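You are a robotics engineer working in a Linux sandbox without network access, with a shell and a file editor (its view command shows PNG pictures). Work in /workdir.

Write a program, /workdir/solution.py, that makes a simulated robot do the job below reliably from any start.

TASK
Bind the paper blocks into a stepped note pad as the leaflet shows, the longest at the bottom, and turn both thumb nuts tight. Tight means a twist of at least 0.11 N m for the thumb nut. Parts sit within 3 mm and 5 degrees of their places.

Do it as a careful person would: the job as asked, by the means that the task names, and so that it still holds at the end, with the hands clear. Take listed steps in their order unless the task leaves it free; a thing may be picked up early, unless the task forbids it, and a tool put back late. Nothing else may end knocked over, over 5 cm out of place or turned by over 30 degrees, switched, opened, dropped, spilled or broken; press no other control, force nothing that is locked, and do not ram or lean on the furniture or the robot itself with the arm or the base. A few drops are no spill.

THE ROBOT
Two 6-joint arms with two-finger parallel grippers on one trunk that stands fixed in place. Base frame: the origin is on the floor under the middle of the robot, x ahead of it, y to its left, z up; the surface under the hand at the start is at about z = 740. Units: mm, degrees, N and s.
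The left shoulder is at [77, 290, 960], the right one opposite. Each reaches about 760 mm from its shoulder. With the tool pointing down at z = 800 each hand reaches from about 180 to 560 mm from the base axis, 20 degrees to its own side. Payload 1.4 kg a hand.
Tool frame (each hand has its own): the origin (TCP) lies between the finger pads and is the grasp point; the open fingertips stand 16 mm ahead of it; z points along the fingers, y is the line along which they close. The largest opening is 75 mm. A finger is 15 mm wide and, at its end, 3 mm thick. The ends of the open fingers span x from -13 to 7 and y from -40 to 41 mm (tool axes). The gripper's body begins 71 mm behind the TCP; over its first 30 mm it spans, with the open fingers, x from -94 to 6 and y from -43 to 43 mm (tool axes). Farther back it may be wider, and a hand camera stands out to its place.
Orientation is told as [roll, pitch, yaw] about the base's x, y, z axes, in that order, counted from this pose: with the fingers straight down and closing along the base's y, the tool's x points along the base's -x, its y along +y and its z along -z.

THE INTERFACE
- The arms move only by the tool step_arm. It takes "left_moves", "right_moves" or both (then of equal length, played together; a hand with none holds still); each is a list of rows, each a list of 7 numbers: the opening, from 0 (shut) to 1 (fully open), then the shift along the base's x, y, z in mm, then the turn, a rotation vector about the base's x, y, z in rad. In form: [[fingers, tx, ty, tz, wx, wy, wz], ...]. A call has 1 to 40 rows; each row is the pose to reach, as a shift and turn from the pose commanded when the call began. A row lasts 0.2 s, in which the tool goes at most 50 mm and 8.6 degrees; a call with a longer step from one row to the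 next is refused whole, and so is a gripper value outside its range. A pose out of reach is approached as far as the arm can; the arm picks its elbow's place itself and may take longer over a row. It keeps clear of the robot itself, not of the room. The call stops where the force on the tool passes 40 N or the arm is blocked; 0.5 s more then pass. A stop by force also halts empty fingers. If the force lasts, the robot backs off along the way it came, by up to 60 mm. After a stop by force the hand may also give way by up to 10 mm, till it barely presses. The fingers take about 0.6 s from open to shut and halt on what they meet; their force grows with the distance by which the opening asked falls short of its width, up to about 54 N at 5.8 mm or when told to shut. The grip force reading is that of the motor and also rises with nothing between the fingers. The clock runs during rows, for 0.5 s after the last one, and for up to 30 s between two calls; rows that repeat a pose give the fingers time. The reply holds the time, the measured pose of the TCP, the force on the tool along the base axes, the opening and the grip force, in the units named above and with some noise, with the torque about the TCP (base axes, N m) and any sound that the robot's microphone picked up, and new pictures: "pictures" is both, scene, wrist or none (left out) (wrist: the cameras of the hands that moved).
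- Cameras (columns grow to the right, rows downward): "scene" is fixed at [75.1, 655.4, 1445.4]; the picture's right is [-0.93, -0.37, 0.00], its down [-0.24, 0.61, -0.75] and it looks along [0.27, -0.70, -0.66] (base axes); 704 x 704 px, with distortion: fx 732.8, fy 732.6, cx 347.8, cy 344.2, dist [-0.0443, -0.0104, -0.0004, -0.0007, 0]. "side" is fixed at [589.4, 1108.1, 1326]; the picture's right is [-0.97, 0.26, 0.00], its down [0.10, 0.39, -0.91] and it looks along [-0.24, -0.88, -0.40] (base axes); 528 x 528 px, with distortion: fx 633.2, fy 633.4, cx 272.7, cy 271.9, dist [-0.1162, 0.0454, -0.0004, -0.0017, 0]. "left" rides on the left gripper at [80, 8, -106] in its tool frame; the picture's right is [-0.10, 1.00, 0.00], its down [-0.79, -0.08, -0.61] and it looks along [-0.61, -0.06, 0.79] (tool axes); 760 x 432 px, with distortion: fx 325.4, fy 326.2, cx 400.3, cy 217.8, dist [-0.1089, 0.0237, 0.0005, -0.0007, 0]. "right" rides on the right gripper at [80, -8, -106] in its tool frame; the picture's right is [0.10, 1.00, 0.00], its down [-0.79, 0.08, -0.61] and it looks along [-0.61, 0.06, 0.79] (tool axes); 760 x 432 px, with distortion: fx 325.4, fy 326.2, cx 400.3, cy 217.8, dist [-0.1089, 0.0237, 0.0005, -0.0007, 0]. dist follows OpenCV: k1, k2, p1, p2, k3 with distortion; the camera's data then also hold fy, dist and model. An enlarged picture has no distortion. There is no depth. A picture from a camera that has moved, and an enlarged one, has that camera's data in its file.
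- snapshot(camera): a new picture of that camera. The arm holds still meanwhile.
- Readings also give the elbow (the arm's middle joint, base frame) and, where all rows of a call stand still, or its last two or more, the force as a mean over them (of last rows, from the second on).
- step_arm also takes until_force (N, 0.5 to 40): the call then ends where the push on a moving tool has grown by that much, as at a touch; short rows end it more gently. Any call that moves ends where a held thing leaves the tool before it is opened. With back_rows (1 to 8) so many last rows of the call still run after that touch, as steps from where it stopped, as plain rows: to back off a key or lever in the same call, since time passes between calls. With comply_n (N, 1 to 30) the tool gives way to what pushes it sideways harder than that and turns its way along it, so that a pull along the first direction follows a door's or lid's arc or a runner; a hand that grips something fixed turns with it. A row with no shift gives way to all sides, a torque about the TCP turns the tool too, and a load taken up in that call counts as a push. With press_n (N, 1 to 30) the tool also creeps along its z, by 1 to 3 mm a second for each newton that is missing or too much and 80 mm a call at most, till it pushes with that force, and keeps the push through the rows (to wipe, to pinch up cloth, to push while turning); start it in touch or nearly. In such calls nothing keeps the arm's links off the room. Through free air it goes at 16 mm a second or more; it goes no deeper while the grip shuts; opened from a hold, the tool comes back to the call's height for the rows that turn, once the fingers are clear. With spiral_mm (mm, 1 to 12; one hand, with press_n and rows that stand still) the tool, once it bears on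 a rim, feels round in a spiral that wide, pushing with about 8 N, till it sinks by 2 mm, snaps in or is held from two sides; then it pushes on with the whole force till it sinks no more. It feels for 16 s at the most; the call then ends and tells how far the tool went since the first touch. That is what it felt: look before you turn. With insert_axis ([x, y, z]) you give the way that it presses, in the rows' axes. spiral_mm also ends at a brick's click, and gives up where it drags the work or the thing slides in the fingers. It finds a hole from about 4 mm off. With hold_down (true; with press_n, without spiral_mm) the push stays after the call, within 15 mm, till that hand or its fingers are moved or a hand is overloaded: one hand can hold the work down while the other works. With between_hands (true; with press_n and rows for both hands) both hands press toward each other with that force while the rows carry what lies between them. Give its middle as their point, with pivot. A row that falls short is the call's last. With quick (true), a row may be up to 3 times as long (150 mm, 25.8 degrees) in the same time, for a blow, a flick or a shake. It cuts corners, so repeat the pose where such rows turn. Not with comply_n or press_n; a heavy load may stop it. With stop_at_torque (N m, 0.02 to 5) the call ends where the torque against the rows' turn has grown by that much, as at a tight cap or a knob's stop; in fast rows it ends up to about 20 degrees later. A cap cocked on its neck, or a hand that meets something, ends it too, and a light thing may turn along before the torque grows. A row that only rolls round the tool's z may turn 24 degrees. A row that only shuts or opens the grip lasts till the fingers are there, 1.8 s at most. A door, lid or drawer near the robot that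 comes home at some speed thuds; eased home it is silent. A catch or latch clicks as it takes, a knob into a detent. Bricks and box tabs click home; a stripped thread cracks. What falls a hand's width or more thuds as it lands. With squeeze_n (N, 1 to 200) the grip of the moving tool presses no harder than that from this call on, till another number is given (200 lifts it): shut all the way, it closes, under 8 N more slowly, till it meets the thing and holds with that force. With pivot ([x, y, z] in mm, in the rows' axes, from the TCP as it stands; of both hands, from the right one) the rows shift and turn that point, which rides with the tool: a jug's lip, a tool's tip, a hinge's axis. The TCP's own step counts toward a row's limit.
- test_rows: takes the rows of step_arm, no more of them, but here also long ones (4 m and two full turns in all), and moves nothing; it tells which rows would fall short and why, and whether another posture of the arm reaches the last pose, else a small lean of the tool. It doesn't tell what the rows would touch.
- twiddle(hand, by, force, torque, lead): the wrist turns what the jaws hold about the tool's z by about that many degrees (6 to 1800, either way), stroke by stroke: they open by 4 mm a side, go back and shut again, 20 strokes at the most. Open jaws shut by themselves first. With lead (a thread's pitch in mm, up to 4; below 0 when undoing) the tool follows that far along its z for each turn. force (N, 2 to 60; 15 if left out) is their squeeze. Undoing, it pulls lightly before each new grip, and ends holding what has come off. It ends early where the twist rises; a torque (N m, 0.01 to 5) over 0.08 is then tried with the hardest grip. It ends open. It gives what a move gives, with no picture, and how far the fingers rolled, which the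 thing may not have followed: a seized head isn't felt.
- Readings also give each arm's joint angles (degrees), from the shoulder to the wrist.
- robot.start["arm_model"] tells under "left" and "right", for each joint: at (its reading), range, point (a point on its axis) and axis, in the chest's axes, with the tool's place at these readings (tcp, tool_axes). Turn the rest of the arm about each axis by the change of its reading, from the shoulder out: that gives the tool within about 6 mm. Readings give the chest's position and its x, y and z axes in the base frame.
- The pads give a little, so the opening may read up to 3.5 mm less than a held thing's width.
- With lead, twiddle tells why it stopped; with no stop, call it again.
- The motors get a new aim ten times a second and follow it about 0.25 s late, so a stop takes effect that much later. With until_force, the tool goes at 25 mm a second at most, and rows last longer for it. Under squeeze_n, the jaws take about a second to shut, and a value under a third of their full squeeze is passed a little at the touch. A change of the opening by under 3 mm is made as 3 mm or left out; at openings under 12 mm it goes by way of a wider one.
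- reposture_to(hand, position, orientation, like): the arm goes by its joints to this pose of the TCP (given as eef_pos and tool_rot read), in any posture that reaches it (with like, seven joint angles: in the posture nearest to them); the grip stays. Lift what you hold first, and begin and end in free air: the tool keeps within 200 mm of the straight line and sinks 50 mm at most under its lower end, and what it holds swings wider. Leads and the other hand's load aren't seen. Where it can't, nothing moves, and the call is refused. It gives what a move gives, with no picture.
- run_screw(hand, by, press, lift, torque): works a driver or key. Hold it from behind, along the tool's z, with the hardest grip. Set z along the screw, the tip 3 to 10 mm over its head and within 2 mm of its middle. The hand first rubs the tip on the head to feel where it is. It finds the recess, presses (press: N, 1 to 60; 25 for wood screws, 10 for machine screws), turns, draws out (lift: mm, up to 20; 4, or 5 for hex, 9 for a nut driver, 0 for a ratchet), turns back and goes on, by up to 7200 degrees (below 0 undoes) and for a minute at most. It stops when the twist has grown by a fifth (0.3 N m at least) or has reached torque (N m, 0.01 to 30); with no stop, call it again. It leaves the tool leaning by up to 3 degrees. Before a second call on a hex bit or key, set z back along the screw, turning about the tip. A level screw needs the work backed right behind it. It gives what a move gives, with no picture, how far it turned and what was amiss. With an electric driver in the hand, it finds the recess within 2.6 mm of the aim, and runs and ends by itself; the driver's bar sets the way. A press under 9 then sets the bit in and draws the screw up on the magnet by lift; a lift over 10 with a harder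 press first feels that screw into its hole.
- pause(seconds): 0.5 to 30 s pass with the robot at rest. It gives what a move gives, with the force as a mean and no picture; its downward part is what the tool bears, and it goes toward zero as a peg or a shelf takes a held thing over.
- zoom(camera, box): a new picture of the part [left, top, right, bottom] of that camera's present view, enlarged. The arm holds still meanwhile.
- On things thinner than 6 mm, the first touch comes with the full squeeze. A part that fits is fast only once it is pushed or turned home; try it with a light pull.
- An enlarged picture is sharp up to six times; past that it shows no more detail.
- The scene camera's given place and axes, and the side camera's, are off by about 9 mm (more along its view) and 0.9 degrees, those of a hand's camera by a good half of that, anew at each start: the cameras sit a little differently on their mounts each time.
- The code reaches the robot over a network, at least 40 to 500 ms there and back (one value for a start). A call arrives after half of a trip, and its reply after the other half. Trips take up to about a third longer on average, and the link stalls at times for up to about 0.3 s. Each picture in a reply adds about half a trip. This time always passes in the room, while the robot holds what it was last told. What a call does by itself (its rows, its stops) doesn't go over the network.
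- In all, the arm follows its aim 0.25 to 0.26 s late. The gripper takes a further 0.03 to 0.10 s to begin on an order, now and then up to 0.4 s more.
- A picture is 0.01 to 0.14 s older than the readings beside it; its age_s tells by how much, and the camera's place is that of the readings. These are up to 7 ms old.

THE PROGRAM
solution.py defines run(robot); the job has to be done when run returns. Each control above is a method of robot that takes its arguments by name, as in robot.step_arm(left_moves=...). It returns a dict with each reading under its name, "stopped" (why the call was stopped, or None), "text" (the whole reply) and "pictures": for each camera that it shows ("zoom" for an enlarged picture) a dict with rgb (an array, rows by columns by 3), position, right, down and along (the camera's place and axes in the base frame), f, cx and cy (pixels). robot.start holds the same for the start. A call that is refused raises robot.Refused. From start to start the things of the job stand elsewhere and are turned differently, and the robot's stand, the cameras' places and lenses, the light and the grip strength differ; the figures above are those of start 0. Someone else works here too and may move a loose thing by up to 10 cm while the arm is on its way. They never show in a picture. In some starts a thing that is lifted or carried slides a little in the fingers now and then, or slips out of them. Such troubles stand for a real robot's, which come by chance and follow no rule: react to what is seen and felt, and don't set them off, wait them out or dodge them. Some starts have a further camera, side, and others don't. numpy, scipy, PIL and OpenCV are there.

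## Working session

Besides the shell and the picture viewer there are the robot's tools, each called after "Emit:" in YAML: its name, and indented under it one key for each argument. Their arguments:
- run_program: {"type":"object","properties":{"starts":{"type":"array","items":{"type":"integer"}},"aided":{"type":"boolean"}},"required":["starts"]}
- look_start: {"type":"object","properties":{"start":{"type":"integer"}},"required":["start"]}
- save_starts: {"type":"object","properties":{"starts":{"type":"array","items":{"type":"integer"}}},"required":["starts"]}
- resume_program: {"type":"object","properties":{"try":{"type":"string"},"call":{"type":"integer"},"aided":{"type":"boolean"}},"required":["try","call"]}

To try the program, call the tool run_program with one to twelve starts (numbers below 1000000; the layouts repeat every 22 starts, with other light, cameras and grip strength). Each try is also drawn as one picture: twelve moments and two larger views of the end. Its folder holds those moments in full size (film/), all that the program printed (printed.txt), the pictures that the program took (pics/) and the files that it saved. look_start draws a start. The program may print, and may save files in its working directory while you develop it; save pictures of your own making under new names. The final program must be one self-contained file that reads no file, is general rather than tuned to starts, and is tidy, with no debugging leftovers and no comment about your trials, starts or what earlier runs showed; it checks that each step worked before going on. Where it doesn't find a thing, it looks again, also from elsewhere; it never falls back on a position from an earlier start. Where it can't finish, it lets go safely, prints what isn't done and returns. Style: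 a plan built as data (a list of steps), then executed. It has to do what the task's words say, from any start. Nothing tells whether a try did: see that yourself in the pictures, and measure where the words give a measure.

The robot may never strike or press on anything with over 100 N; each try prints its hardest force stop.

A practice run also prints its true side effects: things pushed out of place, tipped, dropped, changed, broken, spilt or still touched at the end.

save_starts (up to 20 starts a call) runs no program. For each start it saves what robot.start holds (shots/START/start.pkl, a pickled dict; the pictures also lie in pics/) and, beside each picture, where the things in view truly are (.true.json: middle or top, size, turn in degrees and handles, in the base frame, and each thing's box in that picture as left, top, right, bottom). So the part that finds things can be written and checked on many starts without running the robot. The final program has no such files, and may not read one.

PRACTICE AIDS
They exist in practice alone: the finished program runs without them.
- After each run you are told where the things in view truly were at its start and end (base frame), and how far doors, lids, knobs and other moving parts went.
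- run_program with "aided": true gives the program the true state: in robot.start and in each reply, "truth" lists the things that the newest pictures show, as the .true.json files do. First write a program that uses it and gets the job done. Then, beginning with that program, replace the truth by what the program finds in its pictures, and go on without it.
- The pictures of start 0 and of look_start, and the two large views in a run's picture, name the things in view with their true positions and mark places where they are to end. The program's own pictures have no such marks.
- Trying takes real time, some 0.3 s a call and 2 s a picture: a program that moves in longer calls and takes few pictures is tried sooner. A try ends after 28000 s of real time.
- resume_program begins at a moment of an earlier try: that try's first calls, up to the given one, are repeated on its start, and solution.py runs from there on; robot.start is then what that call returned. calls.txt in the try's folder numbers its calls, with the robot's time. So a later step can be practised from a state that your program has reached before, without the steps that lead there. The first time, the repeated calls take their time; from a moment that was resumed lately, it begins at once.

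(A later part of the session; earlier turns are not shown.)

View /workdir/runs/063_start251/film.png

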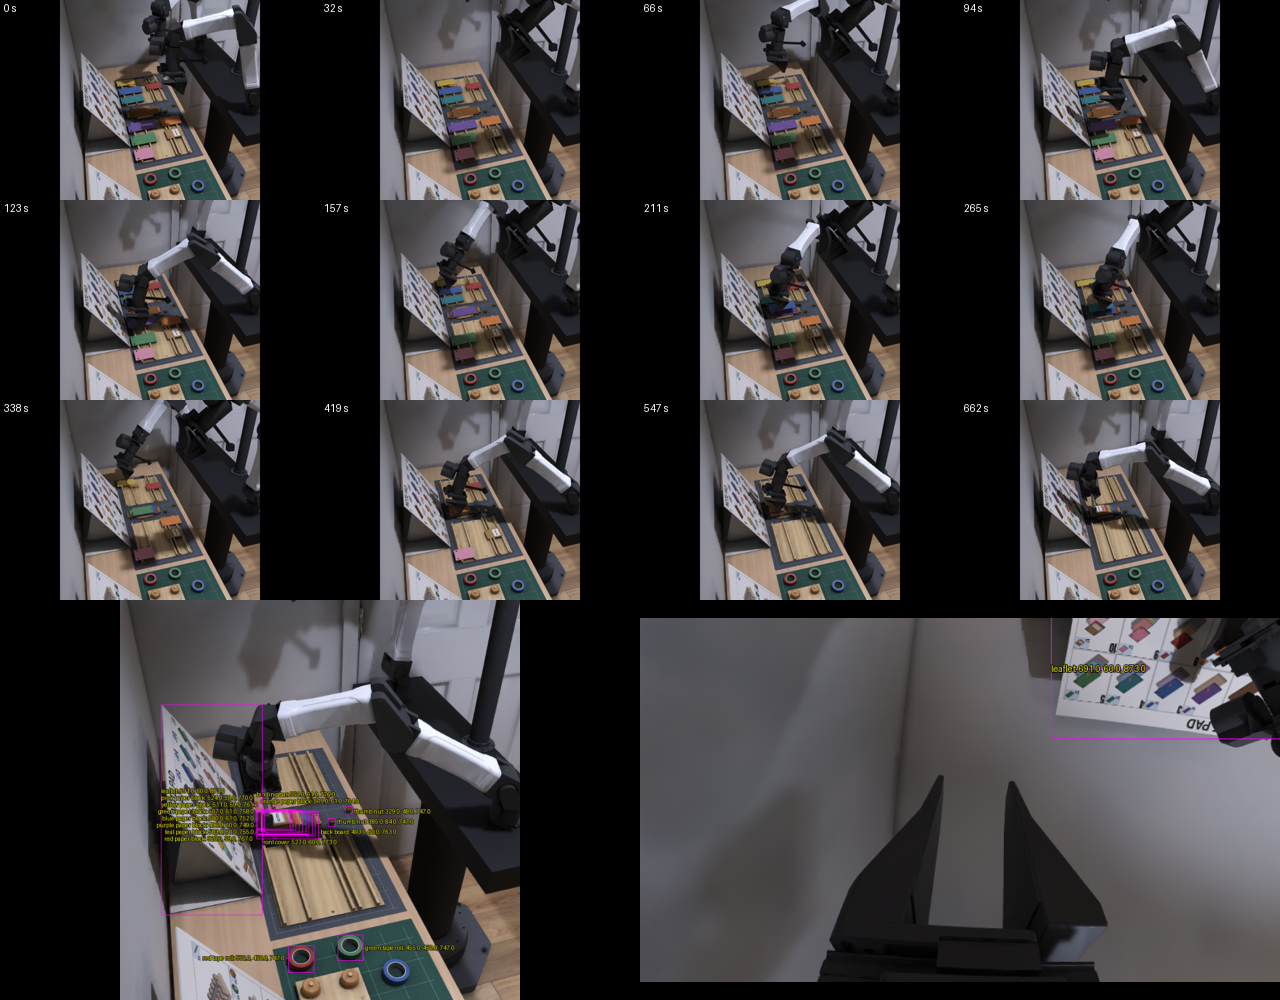

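```bash
cd /workdir && ls runs/063_start251 src dev | head -150; tail -45 runs/063_start251/calls.txt | cut -c1-330; wc -l src/*.py
```

```text
dev:
__pycache__
build.py
c1.py
cal.pkl
cal1.py
cal2.py
cal3.py
cam.py
cmp.py
coarse.py
dv.py
e1.py
e2.py
e3.py
e4.py
e5.py
ed.py
edge.py
f1.py
final.py
final_054.py
final_062.py
findcall.py
fing.py
fing2.py
finger.pkl
fr.py
h.py
inj.py
jig.py
k1.py
k2.py
k3.py
k4.py
k5.py
k6.py
k7.py
k8.py
k9.py
kin.py
mont.py
n1.py
n2.py
n3.py
n4.py
nd.py
nd2.py
ni.py
nr.py
p1.py
p2.py
par.pkl
pb.py
q1.py
q10.py
q11.py
q12.py
q2.py
q3.py
q4.py
q5.py
q6.py
q7.py
q8.py
q9.py
r1.py
res.py
rp.py
rt.py
s1.py
s2.py
s3.py
s4.py
s5.py
s6.py
slips.py
sol.py
sol_054.py
src_054
src_062
summ.py
t1.py
t2.py
t3.py
t4.py
t5.py
t6.py
t7.py
t8.py
u1.py
u2.py
u3.py
u4.py
u5.py
u6.py
u7.py
u8.py
u9.py
v1.py
w1.py
w2.py
w3.py
w4.py
w5.py
w6.py
w7.py
w8.py
w9.py
wrap.py

runs/063_start251:
calls.txt
film
film.png
pics
printed.txt
solution.py

src:
a_geom.py
b_arm.py
c_view.py
d_jig.py
e_hand.py
f_parts.py
f_search.py
g_room.py
h_cell.py
i_job.py
386 593.5 s pause
387 593.6 s snapshot
388 593.7 s zoom
389 596.0 s step_arm
390 597.8 s step_arm
391 599.2 s step_arm
392 600.8 s step_arm
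393 607.1 s step_arm
394 612.9 s step_arm
395 614.0 s pause
396 614.0 s snapshot
397 614.5 s zoom
398 622.6 s step_arm
399 623.6 s pause
400 623.7 s snapshot
401 624.4 s zoom
402 626.1 s step_arm
403 629.0 s step_arm
404 630.8 s step_arm
405 631.9 s pause
406 631.9 s snapshot
407 634.5 s step_arm
408 635.9 s step_arm
409 639.2 s step_arm
410 640.2 s pause
411 641.3 s pause
412 641.4 s snapshot
413 641.5 s zoom
414 643.4 s step_arm
415 644.8 s step_arm
416 645.9 s pause
417 645.9 s snapshot
418 646.1 s zoom
419 649.8 s step_arm
420 653.0 s step_arm
421 654.1 s pause
422 654.2 s snapshot
423 654.3 s zoom
424 656.5 s step_arm
425 657.8 s step_arm
426 659.5 s step_arm
427 660.5 s pause
428 661.6 s pause
429 661.7 s snapshot
430 662.0 s zoom
   97 src/a_geom.py
  252 src/b_arm.py
  226 src/c_view.py
  114 src/d_jig.py
  121 src/e_hand.py
  160 src/f_parts.py
  145 src/f_search.py
  129 src/g_room.py
  152 src/h_cell.py
  388 src/i_job.py
 1784 total
```

```bash
cd /workdir && cat src/a_geom.py src/b_arm.py
```

```text
"""Bind paper blocks into a stepped note pad and turn both thumb nuts tight.

Each hand finds the binding jig in its own pictures, and so learns where it truly is. The parts are found by
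colour and outline, and are measured again before the grip, in the fingers and on the stack. The steps of
the job are listed in make_plan; execute does them in order and tries again where one did not work.
"""
from itertools import islice, product

import cv2
import numpy as np
from scipy import fft
from scipy.optimize import minimize
from scipy.spatial.transform import Rotation

# ---------------------------------------------------------------- geometry

X, Y, Z = np.eye(3)
DOWN = np.diag([-1.0, 1.0, -1.0])           # tool axes at roll = pitch = yaw = 0
inv, norm, rad = np.linalg.inv, np.linalg.norm, np.radians


def rot(vector):
    return cv2.Rodrigues(np.asarray(vector, float))[0]


def rotvec(matrix):
    return Rotation.from_matrix(matrix).as_rotvec()


def frame(axes=np.eye(3), origin=(0, 0, 0)):
    pose = np.eye(4)
    pose[:3, :3], pose[:3, 3] = axes, origin
    return pose


def flat(origin, yaw=0.0):
    return frame(rot(Z * rad(yaw)), origin)


def tool(origin, yaw=0.0, tilt=0.0):
    """Tool pose with the fingers leaning forward by tilt about their closing line."""
    return frame(rot(Z * rad(yaw)) @ rot(-Y * rad(tilt)) @ DOWN, origin)


def twist(x):
    return frame(rot(x[3:6]), x[:3])


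def shifted(pose, shift):
    return frame(origin=shift) @ pose


def apply(pose, points):
    return np.asarray(points, float) @ pose[:3, :3].T + pose[:3, 3]


def spread_out(poses, points):
    """The points under each of the poses."""
    return points @ poses[:, :3, :3].transpose(0, 2, 1) + poses[:, None, :3, 3]


def scattered(pose, steps):
    """The pose moved by each of the steps."""
    poses = np.tile(pose, (len(steps), 1, 1))
    poses[:, :3, :3] = Rotation.from_rotvec(steps[:, 3:]).as_matrix() @ pose[:3, :3]
    poses[:, :3, 3] += steps[:, :3]
    return poses


def grid(*ranges):
    return np.stack(np.meshgrid(*ranges, indexing="ij"), -1).reshape(-1, len(ranges)).astype(float)


def batches(poses):
    return np.array_split(np.array(poses), len(poses) // 500 + 1)


def offset(goal, pose):
    """Shift and rotation vector, in the outer axes, that take pose to goal."""
    return np.r_[goal[:3, 3] - pose[:3, 3], rotvec(goal[:3, :3] @ pose[:3, :3].T)]


def moved(pose, step):
    return frame(rot(step[3:]) @ pose[:3, :3], pose[:3, 3] + step[:3])


def yaw_of(pose):
    """Heading of a pose's y axis from the outer y axis, in degrees."""
    return np.degrees(np.arctan2(-pose[0, 1], pose[1, 1]))


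def lean_of(pose):
    return np.degrees(np.arccos(np.clip(pose[2, 2], -1, 1)))


def wrap(angle, period=360.0):
    return (angle + period / 2) % period - period / 2


# ---------------------------------------------------------------- arms

DECK_FRONT, DECK_TOP = 197, 872         # a hand's camera must keep before or above these, in the base frame
LEAST_BEND = 24                         # an elbow that is bent less than this counts as stretched
CLEAR_HEIGHT = 85                       # a hand whose TCP is this high passes over the posts and all else


class Trouble(Exception):
    """A step did not work."""


class Arm:
    """One arm, moved in the job frame.

    The readings are off by joint offsets, sag and backlash; a Kalman filter learns these from the
    pictures. Friction makes each joint trail its aim, so the aim is set ahead the way the joint goes;
    a second filter learns by how much.
    """
    JOINTS = [0, 1, 3, 4, 5, 6]
    OFFSET, SAG, BASE, FLANGE, BACKLASH, DRIFT = (slice(6 * k, 6 * k + 6) for k in range(6))
    SPREAD = np.r_[[2.0] * 6, [1.0] * 6, [12.0] * 3, [0.015] * 3, [2.0] * 3, [0.008] * 3, [0.08] * 6, [0.06] * 6]

    def __init__(self, robot, name):
        start, model = robot.start, robot.start["arm_model"][name]
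        chest = frame(np.array(start["chest axes"]).T, start["chest position"])
        self.robot, self.name, self.to_job = robot, name, np.eye(4)
        self.way = 1 if name == "left" else -1
        self.rest = np.array(model["at"])[self.JOINTS]
        self.low, self.high = np.array(model["range"])[self.JOINTS].T
        self.points = apply(chest, np.array(model["point"])[self.JOINTS])
        self.axes = np.array(model["axis"])[self.JOINTS] @ chest[:3, :3].T
        self.axes /= norm(self.axes, axis=1)[:, None]
        self.tip = chest @ frame(rot(rotvec(np.array(model["tool_axes"]).T)), model["tcp"])
        self.errors, self.doubt = np.zeros(len(self.SPREAD)), np.diag(self.SPREAD ** 2)
        self.errors[self.BACKLASH][0] = 0.1
        self.side = np.zeros(6)                     # the way each joint last went, -1 to 1
        self.bias, self.friction = np.zeros(6), np.array([0.12, 0.5, 0.2, 0.22, 0.2, 0.18])
        self.lag_doubt = np.diag(np.r_[[4.0] * 3, [0.01] * 3, 0.3 * self.friction] ** 2)
        self.motors = np.array(start[name + "_joint angles"])[self.JOINTS]
        self.read(start)
        self.command, self.grip = self.read_pose, 1.0
        self.mount = inv(self.read_pose) @ camera_pose(start["pictures"][name])
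        self.read_mount = self.mount.copy()

    def chain(self, angles, pose=np.eye(4)):
        axes, points = np.empty((6, 3)), np.empty((6, 3))
        for k in range(6):
            axes[k], points[k] = pose[:3, :3] @ self.axes[k], apply(pose, self.points[k])
            turn = rot(self.axes[k] * rad(angles[k] - self.rest[k]))
            pose = pose @ frame(turn, self.points[k] - turn @ self.points[k])
        pose = pose @ self.tip
        return pose, rad(np.c_[np.cross(axes, pose[:3, 3] - points), axes].T)

    def loads(self, angles):
        """Roughly how hard the hand's weight turns each joint."""
        pose, jacobian = self.chain(angles)
        return -np.degrees(jacobian[2] + np.cross(jacobian[3:].T, pose[:3, :3] @ (-44, 0, -110))[:, 2]) / 200

    def model(self, angles):
        """True tool pose in the job frame at these link angles, and its Jacobian."""
        e = self.errors
        true = angles + e[self.OFFSET] + e[self.SAG] * self.loads(angles) + e[self.DRIFT]
        pose, jacobian = self.chain(true, self.to_job @ twist(e[self.BASE]))
        return pose @ twist(e[self.FLANGE]), jacobian

    def solve(self, goal, angles=None, model=None, margin=1.5):
        """Joint angles for a pose, and by how much they miss it."""
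        angles = (self.angles if angles is None else angles).copy()
        weight = np.array([1, 1, 1, 200, 200, 200])
        for _ in range(25):
            pose, jacobian = (model or self.model)(angles)
            miss, jacobian = offset(goal, pose) * weight, jacobian * weight[:, None]
            if norm(miss) < 0.02:
                break
            step = np.linalg.solve(jacobian.T @ jacobian + 0.03 * min(norm(miss), 20) * np.eye(6), jacobian.T @ miss)
            new = np.clip(angles + step / max(1, abs(step).max() / 20), self.low + margin, self.high - margin)
            if abs(new - angles).max() < 0.002:
                break
            angles = new
        return angles, norm(miss)

    @property
    def angles(self):
        return self.motors - self.errors[self.BACKLASH] * self.side

    @property
    def pose(self):
        return self.model(self.angles)[0]

    def clears_deck(self, angles):
        """Whether the camera keeps off the deck that the arms stand on."""
        x, _, z = apply(self.chain(angles)[0], self.read_mount[:3, 3])
        return x > DECK_FRONT or z > DECK_TOP

    def heading_to(self, point):
        """The heading from the shoulder to a point."""
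        x, y, _ = point - apply(self.to_job, self.points[0])
        return np.degrees(np.arctan2(y, x))

    def read(self, reply):
        self.reply = reply
        turn = Rotation.from_euler("xyz", reply[self.name + "_tool_rot"], degrees=True).as_matrix()
        self.opening = reply[self.name + "_opening"]
        self.note(frame(turn @ DOWN, reply[self.name + "_eef_pos"]), np.array(reply[self.name + "_joint angles"])[self.JOINTS])

    def note(self, read_pose, guess):
        """Take in where the motors put the tool; guess: their angles, roughly."""
        self.read_pose = read_pose
        motors = self.solve(read_pose, guess, self.chain, margin=-5)[0]
        keep = np.ones(len(self.SPREAD))
        keep[self.DRIFT] = np.exp(-0.02 - norm(motors - self.motors) / 25)
        self.errors *= keep
        self.doubt = self.doubt * np.outer(keep, keep) + np.diag((1 - keep ** 2) * self.SPREAD ** 2)
        self.motors = motors

    def sensitivity(self):
        """How the tool's pose depends on the errors."""
        pose, jacobian = self.model(self.angles)
        base, turn = self.to_job, pose[:3, :3]
        swing = np.c_[np.cross(base[:3, :3].T, pose[:3, 3] - base[:3, 3]), base[:3, :3].T].T
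        return np.c_[jacobian, jacobian * self.loads(self.angles), np.r_[base[:3, :3], np.zeros((3, 3))], swing,
                     np.kron(np.eye(2), turn), -jacobian * self.side, jacobian]

    def learn(self, pose, spread):
        """Take in a measured tool pose with its covariance."""
        first = self.errors.copy()
        for _ in range(3):
            slope = self.sensitivity()
            gain = self.doubt @ slope.T @ inv(slope @ self.doubt @ slope.T + spread)
            self.errors = first + gain @ (offset(pose, self.pose) + slope @ (self.errors - first))
        self.doubt -= gain @ slope @ self.doubt
        self.doubt = (self.doubt + self.doubt.T) / 2

    def play(self, path, grip=None, free=True, hold=0, **options):
        """Run through joint angles, one set a row. free: nothing but friction holds the arm back."""
        self.grip = self.grip if grip is None else grip / 75
        start = last = self.angles
        aim, commands = self.motors, [self.command]
        for angles in path:
            going = abs(angles - last) > 0.01
            self.side = np.where(going, np.sign(angles - last), self.side)
            aim = np.where(going, angles + (self.friction + self.errors[self.BACKLASH]) * self.side, aim)
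            last, begin = np.where(going, angles, last), commands[-1]
            step = offset(moved(self.chain(aim)[0], self.bias), begin)
            count = int(max(norm(step[:3]) / 49, np.degrees(norm(step[3:])) / 8.4)) + 1
            commands += [moved(begin, step * (k + 1) / count) for k in range(count)]
        commands += commands[-1:] * hold
        for first in range(1, len(commands), 40):
            rows = [[self.grip, *map(float, offset(pose, self.command))] for pose in commands[first:first + 40]]
            self.read(self.robot.step_arm(**{self.name + "_moves": rows}, pictures="none", **options))
            self.command = commands[first + len(rows) - 1]
            stopped = self.reply["stopped"] or next((told for key, told in self.reply.items() if "out of reach" in key), None)
            if stopped:
                self.command = moved(self.read_pose, self.bias)
                return stopped
        if free:
            self.learn_lag(last + self.errors[self.BACKLASH] * self.side, last - start)
        return None

    def learn_lag(self, wanted, change):
        """Learn from where the motors came to rest how far the command must lead them."""
        pose, jacobian = self.chain(wanted)
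        slid = abs(change) > 0.1
        slope = np.c_[np.eye(6), jacobian * self.side * slid]
        self.lag_doubt[:6, :6] += (0.02 + norm(change) / 60) * np.diag([0.6, 0.6, 1.5] + [0.002] * 3) ** 2
        noise = np.diag([0.8, 0.8, 1.2] + [0.002] * 3) ** 2 + jacobian * np.where(slid, 0.003, 1.0) @ jacobian.T
        gain = self.lag_doubt @ slope.T @ inv(slope @ self.lag_doubt @ slope.T + noise)
        step = gain @ offset(pose, self.read_pose)
        self.bias, self.friction = self.bias + step[:6], np.clip(self.friction + step[6:], 0.03, 1.5)
        self.lag_doubt -= gain @ slope @ self.lag_doubt

    def fingers(self, opening, pictures="none", **options):
        """Open or shut the fingers, with the arm at rest."""
        self.grip = opening / 75
        self.read(self.robot.step_arm(**{self.name + "_moves": [[self.grip] + [0.0] * 6] * 3}, pictures=pictures, **options))

    def settle(self):
        """Wait till the arm has stopped swaying."""
        for _ in range(4):
            before = self.read_pose
            self.read(self.robot.pause(seconds=0.5))
            if norm((self.read_pose - before)[:3, 3]) < 0.3:
                return

    def glide(self, point, target, dive=0.8, step=0.6, **options):
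        """Lower a point that rides with the tool to a target, tipping the tool's nose down by dive degrees.

        The tipping keeps shoulder, elbow and wrist all sliding one way, which makes the move repeatable.
        """
        path, angles, begin = [], self.angles, apply(self.pose, point)
        count = int(norm(target - begin) / step) + 1
        for part in np.arange(1, count + 1) / count:
            for _ in range(2):
                pose, jacobian = self.model(angles)
                lever = jacobian[:3, :4] + np.cross(jacobian[3:, :4].T, pose[:3, :3] @ point).T
                miss = np.r_[begin + part * (target - begin) - apply(pose, point), part * dive - (angles - self.angles)[1:4].sum()]
                angles = angles + np.r_[np.linalg.solve(np.r_[lever, [[0, 1, 1, 1]]], miss), 0, 0]
            path.append(angles)
        if abs(angles - self.angles)[0] * norm(lever[:, 0]) < 0.25:
            path = [np.r_[self.angles[0], angles[1:]] for angles in path]
        return self.play(path, hold=1, comply_n=30, **options)

    def nose_up(self, goal, point, degrees):
        """The goal, tipped back about a point of the tool so that glides bring it level."""
        axis = self.model(self.solve(goal)[0])[1][3:, 1]
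        centre = apply(goal, point)
        return frame(origin=centre) @ frame(rot(-axis / norm(axis) * rad(degrees))) @ frame(origin=-centre) @ goal

    def line(self, goals, step=40.0, turn=7.0):
        """Joint angles along straight lines through the goals, slowing toward the end."""
        path, pose, angles = [], self.pose, self.angles
        for index, goal in enumerate(goals):
            change = offset(goal, pose)
            count = int(np.ceil(max(norm(change[:3]) / step, np.degrees(norm(change[3:])) / turn, 1e-3)))
            parts = list(np.arange(1, count + 1) / count)
            if index == len(goals) - 1:
                size = max(norm(change[:3]), 300 * norm(change[3:]), 1e-3)
                parts[-1:] = [1 - left / size for left in (8, 2.5, 0.7) if left < 0.6 * size / count] + [1]
            for part in parts:
                angles, miss = self.solve(moved(pose, change * part), angles)
                if miss > (4.0 if part == 1 and index == len(goals) - 1 else 15.0):
                    raise Trouble(f"the {self.name} hand cannot reach there")
                path.append(angles)
            pose = goal
        return path

    def go(self, *goals, step=40.0, turn=7.0, **options):
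        """Move through the goals. Returns why the move was stopped, if it was."""
        return self.play(self.line(goals, step, turn), **options)

    def lifted(self, pose):
        """The pose, raised till the hand passes over the work and its camera over the deck, and drawn in to within reach."""
        x, _, z = apply(self.chain(self.solve(pose, self.rest)[0])[0], self.read_mount[:3, 3])
        pose = shifted(pose, Z * max(CLEAR_HEIGHT - pose[2, 3], DECK_TOP + 15 - z - max(x - DECK_FRONT - 30, 0), 0))
        for _ in range(10):
            angles, miss = self.solve(pose, self.rest)
            if angles[2] > LEAST_BEND - 4:
                return pose if miss < 4 else self.model(angles)[0]
            pose = shifted(pose, rot(Z * rad(self.heading_to(pose[:3, 3]))) @ X * -5)
        return pose

    def route(self, goal):
        """Poses that lead up, straight across, turning the way the joints can, and down to the goal."""
        start, end = self.lifted(self.pose), self.lifted(goal)
        first, last = self.solve(start)[0], self.solve(end, self.rest)[0]
        count = int(max(abs(last - first).max() / 40, norm((end - start)[:3, 3]) / 80)) + 1
        across = [self.lifted(frame(self.model(first + part * (last - first))[0][:3, :3], (start + part * (end - start))[:3, 3]))
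                  for part in np.arange(1, count) / count]
        rise, drop = ([high] if low[2, 3] < high[2, 3] else [] for low, high in ((self.pose, start), (goal, end)))
        return rise + across + drop + [goal]
```

```bash
cd /workdir && cat src/g_room.py src/h_cell.py
```

```text
# ---------------------------------------------------------------- room for the hand

TIP = np.array([5.2, 0, 16])            # the fingertips' lowest corner when the tool leans forward
HAND_POINTS = grid((-94, 6), np.linspace(-56, 56, 5), (-101, -60))
TIP_POINTS = np.array([np.array(a) + (np.array(b) - a) * part for part in (0, 0.1, 0.2, 0.35, 0.55, 0.75, 1) for a, b in (
    ((5.2, 0, 16), (5, 0, -12)), ((5.2, 3, 16), (5, 8.5, -12)), ((0, 0, 16), (-10, 0, -12)), ((0, 3, 16), (-10, 7, -12)),
    ((-5.7, 0, 16), (-28, 0, -10)), ((-5.7, 3, 16), (-28, 4, -10)))])
TILTS = range(0, 49, 3)
RIGHTING_TILT, RIGHTING_TURN = 45, 69       # a fallen nut is taken at this tilt, and the hand then tips back by this much


def gripping(corner, tilt):
    """The tool's pose that puts the fingertips' lowest corner at the origin of this frame."""
    return corner @ tool((0, 0, 0), 0, tilt) @ frame(origin=-TIP)


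def closed_on(part, grip):
    """The tool's pose in a part's frame once the fingers, closing from this pose, have squared and centred the part."""
    tip = apply(grip, TIP)
    grip = flat(tip, -wrap(yaw_of(grip), 90) * isinstance(part, Plate)) @ shifted(grip, -tip)
    across = rot(Z * rad(yaw_of(grip))) @ Y
    return shifted(grip, -across * (across @ tip))


def open_for(width):
    return min(width + 12, 75)


def pokes(points, things, side, above):
    """Whether a point comes within these margins of a thing, given as (pose, box)."""
    for pose, box in things:
        local = (points - pose[:3, 3]) @ pose[:3, :3]
        if ((local > np.subtract(box[0::2], side)) & (local < np.add(box[1::2], (side, side, above)))).all(1).any():
            return True
    return False


def has_room(hand, pose, openings, things, margin=1.5):
    """Whether the fingers, at these openings, the gripper and its camera are clear of the things and the room."""
    tips = apply(pose, np.vstack([finger(TIP_POINTS, opening, way) for opening in openings for way in (1, -1)]))
    body, camera = apply(pose, HAND_POINTS), apply(pose, hand.mount[None, :3, 3])
    everything = np.vstack([tips - (8, 0, 0), body, camera + (15, -20, 0)])
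    if (everything[:, 0] - LEAFLET_FOOT - everything[:, 2] * np.tan(LEAFLET_LEAN) > -15).any():
        return False
    if tips[:, 2].min() < margin - 1.3 or camera[0, 2] < 28 or everything[:, 1].min() < WALL:
        return False
    return not (pokes(tips, things, margin, margin - 1.3) or pokes(body, things, 6, 13) or pokes(camera, things, 25, 22))


def can_close(hand, pose, width, things, margin=1.5):
    """Whether the hand can come down to this pose and close on this width."""
    openings = np.linspace(width, open_for(width), 3)
    return all(has_room(hand, shifted(pose, Z * lift), openings, things, margin) for lift in (0, 8))


def elbow_bend(hand, poses):
    """The least bend of the elbow at these poses; 0 where one is out of reach or near a joint's limit or the deck."""
    angles, least = hand.rest, 180
    for pose in poses:
        angles, miss = hand.solve(pose, angles, margin=4)
        if miss > 0.5 or not hand.clears_deck(angles):
            return 0
        least = min(least, angles[2])
    return least


def choose_grip(hands, part, pose, targets, things):
    """The best way to take a part from a pose to the targets, or None.

    Returns the hand, the tool's pose in the part's frame, the width held and the turn to give the targets.
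    """
    grips, tilts = part.grips(rough=not targets), [RIGHTING_TILT] if targets and part.tumble else TILTS
    options = sorted((grip[0] + tilt + 3 * max(tilt - 36, 12 - tilt, 0), tilt, k) for k, grip in enumerate(grips) for tilt in tilts)
    best, lowest = None, np.inf
    for cost, tilt, k in options:
        if cost >= lowest:
            break
        _, corner, width, turns = grips[k]
        grip = gripping(corner, tilt)
        for hand in hands:
            taking = can_close(hand, pose @ grip, width, things) and elbow_bend(hand, [pose @ grip, shifted(pose @ grip, Z * 45)])
            for turn in [flat((0, 0, 0), yaw) for yaw in turns if taking > LEAST_BEND]:
                goals = [target @ turn @ grip for target in targets]
                placing = elbow_bend(hand, goals) * all(has_room(hand, shifted(goal, Z * 5), [width], []) for goal in goals[:1])
                total = cost + max(60 - placing, 0) + max(50 - taking, 0) + 2 * (hand.way * pose[1, 3] < 0)
                total += sum(4 + 8 * (abs(tilt - earlier) < 5) for other, earlier in part.tried if other is hand)
                if placing > LEAST_BEND and total < lowest:
                    best, lowest = (hand, grip, width, turn), total
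    return best


def choose_shove(hands, part, things):
    """A way to push a plate along by one end, near its lower edge, so that it swings away from what that edge lies against.

    Returns the hand, the tool's pose behind the plate and the shift to make, or None.
    """
    low, far = -np.sign(part.pose[2, 1]) or 1, np.sign(part.pose[0, 0]) or 1
    for end, length, veer, inset, depth in product((far, -far), (50, 25), (0.25, 0.12, 0), (4, 7, 11, 16, 28), (3, 0)):
        push = rot(Z * rad(yaw_of(part.pose))) @ (-end, -low * veer, 0) * (length + 8)
        reached = apply(shifted(part.pose, push), underside(part, 0))
        if reached[:, 0].max() > LEAFLET_FOOT or pokes(reached, [thing for thing in things if thing[1] == Nut.box], 8, 5):
            continue
        tip = apply(part.pose, (end * (part.length / 2 + 8), low * (WIDTH / 2 - inset), 0)) - Z * depth
        for tilt, hand in product(TILTS[2::2], sorted(hands, key=lambda hand: abs(hand.heading_to(tip)))):
            poses = [shifted(gripping(flat(tip, wrap(yaw_of(part.pose), 180)), tilt), push * k / 8) for k in range(9)]
            if (all(has_room(hand, pose, [0], FIXTURES + things) for pose in poses)
                    and has_room(hand, poses[0], [0], [(part.pose, part.box)]) and elbow_bend(hand, poses[::8]) > 35):
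                return hand, poses[0], push
    return None


def lies_on(other, part):
    """Whether some of another part lies over this one or touches it."""
    points = apply(inv(part.pose) @ other.pose, underside(other, 0))
    return pokes(points[points[:, 2] > -2], [(np.eye(4), part.box)], 1, 40)


def free_places(part, others, near):
    """Poses in which a part would lie level and with room around it, the nearest first."""
    spots, base = grid(np.arange(-160, 61, 10), np.arange(-280, 281, 20), (0, 30, -30, 60, -60, 90, -90)), underside(part, 0)
    clear = grid(*(np.linspace(low - 16, high + 16, 16) for low, high in (part.box[:2], part.box[2:4])), [0])
    for x, y, yaw in spots[np.argsort(norm(spots[:, :2] - near, axis=1) + 0.5 * abs(spots[:, 2]))]:
        place = flat((x, y, 0), yaw)
        heights, around = floor_under(apply(place, base), FIXTURES), apply(place, clear)
        steady = (base[heights > heights.max() - 0.2] @ ring(np.zeros(3), 1, 12)[:, :3].T).max(0).min() > 6
        if steady and not floor_under(around, others + PAD).any() and floor_under(around, FIXTURES).max() < heights.max() + 5:
            yield shifted(place, Z * heights.max())


# ---------------------------------------------------------------- moving about and looking

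TINTED = 0.17               # the least share of a part's top that shows its colour, even in the hand's shadow
SURVEY_HEIGHT = 270
SURVEY = [(-130, -150), (30, -150), (30, 150), (-130, 150)]
MORE_SPOTS = [(-50, -210), (-50, -330), (-50, 0), (-50, 230), (-150, -280), (-150, 0), (-150, 280), (50, -290), (50, 0), (50, 290)]


def viewpoint(hand, spot, height, heading, tilt):
    """Tool pose whose camera, at this height, sees the spot clear of the fingers."""
    sight, pose = rot(Z * rad(heading)) @ (np.tan(rad(tilt + 19)), 0, -1), tool((0, 0, 0), heading, tilt)
    return shifted(pose, spot - sight * (height - spot[2]) - apply(pose, hand.mount[:3, 3]))


class Cell:
    """The two hands, the jig and the parts on it."""

    def __init__(self, robot):
        self.robot, self.busy = robot, None
        self.hands = [Hand(robot, name) for name in ("left", "right")]
        self.plates, self.nuts = [Plate(*row) for row in PLATES], [Nut(), Nut()]
        self.parts = self.plates + self.nuts

    def attempt(self, name, action, *arguments, **options):
        """Returns whether the action went through, and tells why if it did not."""
        try:
            action(*arguments, **options)
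        except Exception as trouble:
            print(f"could not {name}: {trouble}")
            return False
        return True

    def things(self, *but):
        return [(part.pose, part.box) for part in self.parts if part not in but and part.pose is not None]

    def park(self, hand, ahead=380, height=1200, tilt=50):
        """Hold a hand up on its own side, where the other arm passes under it."""
        self.busy = hand
        self.travel(hand, hand.to_job @ tool((ahead, 20 + 320 * hand.way, height), 0, tilt))
        self.busy = None

    def travel(self, hand, goal, **options):
        """Go to a pose over the top of everything, with the other hand out of the way."""
        if self.busy not in (None, hand):
            self.park(self.busy)
        self.busy = hand
        hand.move(*hand.route(goal), **options)

    def viewpoints(self, spot, height, hands, turn=0):
        """The hands and poses from which a spot can be seen, the best first."""
        options = []
        for hand in hands:
            toward = hand.heading_to(spot)
            for heading in (0, toward / 2, toward):
                for tilt in (0, 12, 24, 36):
                    pose = viewpoint(hand, spot, height, heading + turn, tilt)
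                    if pose[2, 3] > 70 and has_room(hand, pose, [75], []) and elbow_bend(hand, [pose]) > 45:
                        options.append((tilt + 0.4 * abs(heading) + 0.3 * abs(toward) + 3 * (hand is not self.busy), hand, pose))
        return [option[1:] for option in sorted(options, key=lambda option: option[0])]

    def look(self, hand, rough=False):
        """A picture from where the hand is, placed in the job frame; None if the jig is not made out in it."""
        shot = hand.snapshot()
        for rough in (False, True)[rough:]:
            (view,), share = hand.locate([shot], self.things(), rough)
            if share > FOUND:
                return view
            LOG("look failed", None, [view], None, hand.name, rough, share)
        return None

    def calibrate(self, hand):
        """Let a hand find its fingers, against the light leaflet, and then the jig. Returns whether it did."""
        spots = sorted(SURVEY, key=lambda spot: spot[0] - hand.way * spot[1])
        for _, pose in [found for spot in spots for found in self.viewpoints(np.r_[spot, 0], SURVEY_HEIGHT, [hand])[:1]][:3]:
            self.travel(hand, tool(pose[:3, 3], yaw_of(pose), 36), grip=75)
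            if hand.find_fingers():
                hand.move(pose)
                view = self.look(hand, rough=True)
                if view:
                    hand.find_cast(view)
                    return True
        return False

    def find_jig(self):
        """Find the jig and keep the hands that can work on it."""
        hands, shots = {hand.name: hand for hand in self.hands}, self.robot.start["pictures"]
        for _ in range(2):
            for hand in hands.values():
                hand.to_job = flat((0, 0, -TABLE_HEIGHT))
            views = [hands[name].view_of(shot) if name in hands else View(shot, shifted(camera_pose(shot), -Z * TABLE_HEIGHT))
                     for name, shot in shots.items()]
            for jig in guess_jig(views):
                for hand in hands.values():
                    self.park(hand)
                    hand.to_job = inv(shifted(jig, Z * TABLE_HEIGHT))
                able = [hand for hand in hands.values() if self.calibrate(hand)]
                if able:
                    self.hands = able
                    return
            for hand in hands.values():
                self.park(hand, 300, 1000, 15)
            shots = {name: self.robot.snapshot(camera=name)["pictures"][name] for name in shots}
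        raise Trouble("the binding jig is not to be seen")

    def identify(self, part, hand, view, pose, known=False):
        """Look closely for a part about this pose and note where it is. Returns whether it is there."""
        depth, lean, steep, tinted, clear = (2, part.lean / 4, 0.25, TINTED, 0.75) if known else (8, part.lean, 0.4, 2 * TINTED, 0.85)
        others = [other for other in self.parts if other is not part and other.name == part.name and other.pose is not None]
        eye, things = view.pose[:3, 3], self.things(part, *others)
        pose = rested(part, pose, eye, things, 0 if known else 35) if part.shaken else hunt(part, view, pose, 2, depth, lean)
        if in_sight(part, view, pose, steep) < 0.4 or colour_share(part, view, pose) < tinted:
            return False
        views = [view] + ([hand.close_up(view, apply(pose, part.close_range))] if part.smooth or part.shaken else [])
        if part.shaken:
            pose = way_up(part, views[-1], pose)
        fits = [measure(part, views, pose @ flat((0, 0, 0), yaw), things) for yaw in part.ways[:2 - known]]
        pose, share = max(fits, key=lambda fit: fit[1] + faintest(part, views[-1], fit[0]))
        colour, marks = colour_share(part, view, pose), faintest(part, views[-1], pose)
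        twin = any(norm((other.pose - pose)[:2, 3]) < 10 for other in others)
        twin |= isinstance(part, Nut) and hidden(apply(pose, [Z * NUT_HEIGHT]), eye, NUTS_PLACE)[0]
        sunk = apply(pose, corners(part.box))[:, 2].min() < -4
        found = share > 0.52 and marks > 0.05 and share + marks > clear and colour > tinted and not (twin or sunk)
        LOG("identify", part, views, pose, found, "share", share, "col", colour, "marks", marks, pose[:3, 3], yaw_of(pose), lean_of(pose), part.tumble)
        if found:
            part.pose = pose
        return found

    def search(self, wanted, last_seen=None):
        """Look the bench over, from more and more sides, till the wanted parts are seen."""
        spots = [(spot, SURVEY_HEIGHT, 0) for spot in SURVEY] + [(spot, 230, 0) for spot in MORE_SPOTS]
        spots += [(spot, 230, turn) for turn in (35, -35) for spot in SURVEY + MORE_SPOTS]
        if last_seen is not None:
            spots.sort(key=lambda spot: norm(spot[0] - last_seen[:2]) - 3 * spot[1] + 9 * abs(spot[2]))
            spots.insert(0, (last_seen[:2], SURVEY_HEIGHT, 0))
        for part in wanted:
            part.pose = None
        for spot, height, turn in spots:
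            for hand, pose in self.viewpoints(np.r_[spot, 0], height, self.hands, turn)[:1]:
                view = self.attempt("look from there", self.travel, hand, pose, grip=75) and self.look(hand)
                for part in [part for part in wanted if view and part.pose is None]:
                    for score, guess in candidates(part, view, 4):
                        likely = score > (1.2 if part.shaken else 1.5) and in_sight(part, view, guess) > 0.7
                        if likely and self.identify(part, hand, view, guess):
                            break
            if all(part.pose is not None for part in wanted):
                return
        raise Trouble("not to be seen: " + ", ".join(part.name for part in wanted if part.pose is None))

    def find_parts(self):
        self.search([part for part in self.parts if part.pose is None])
```

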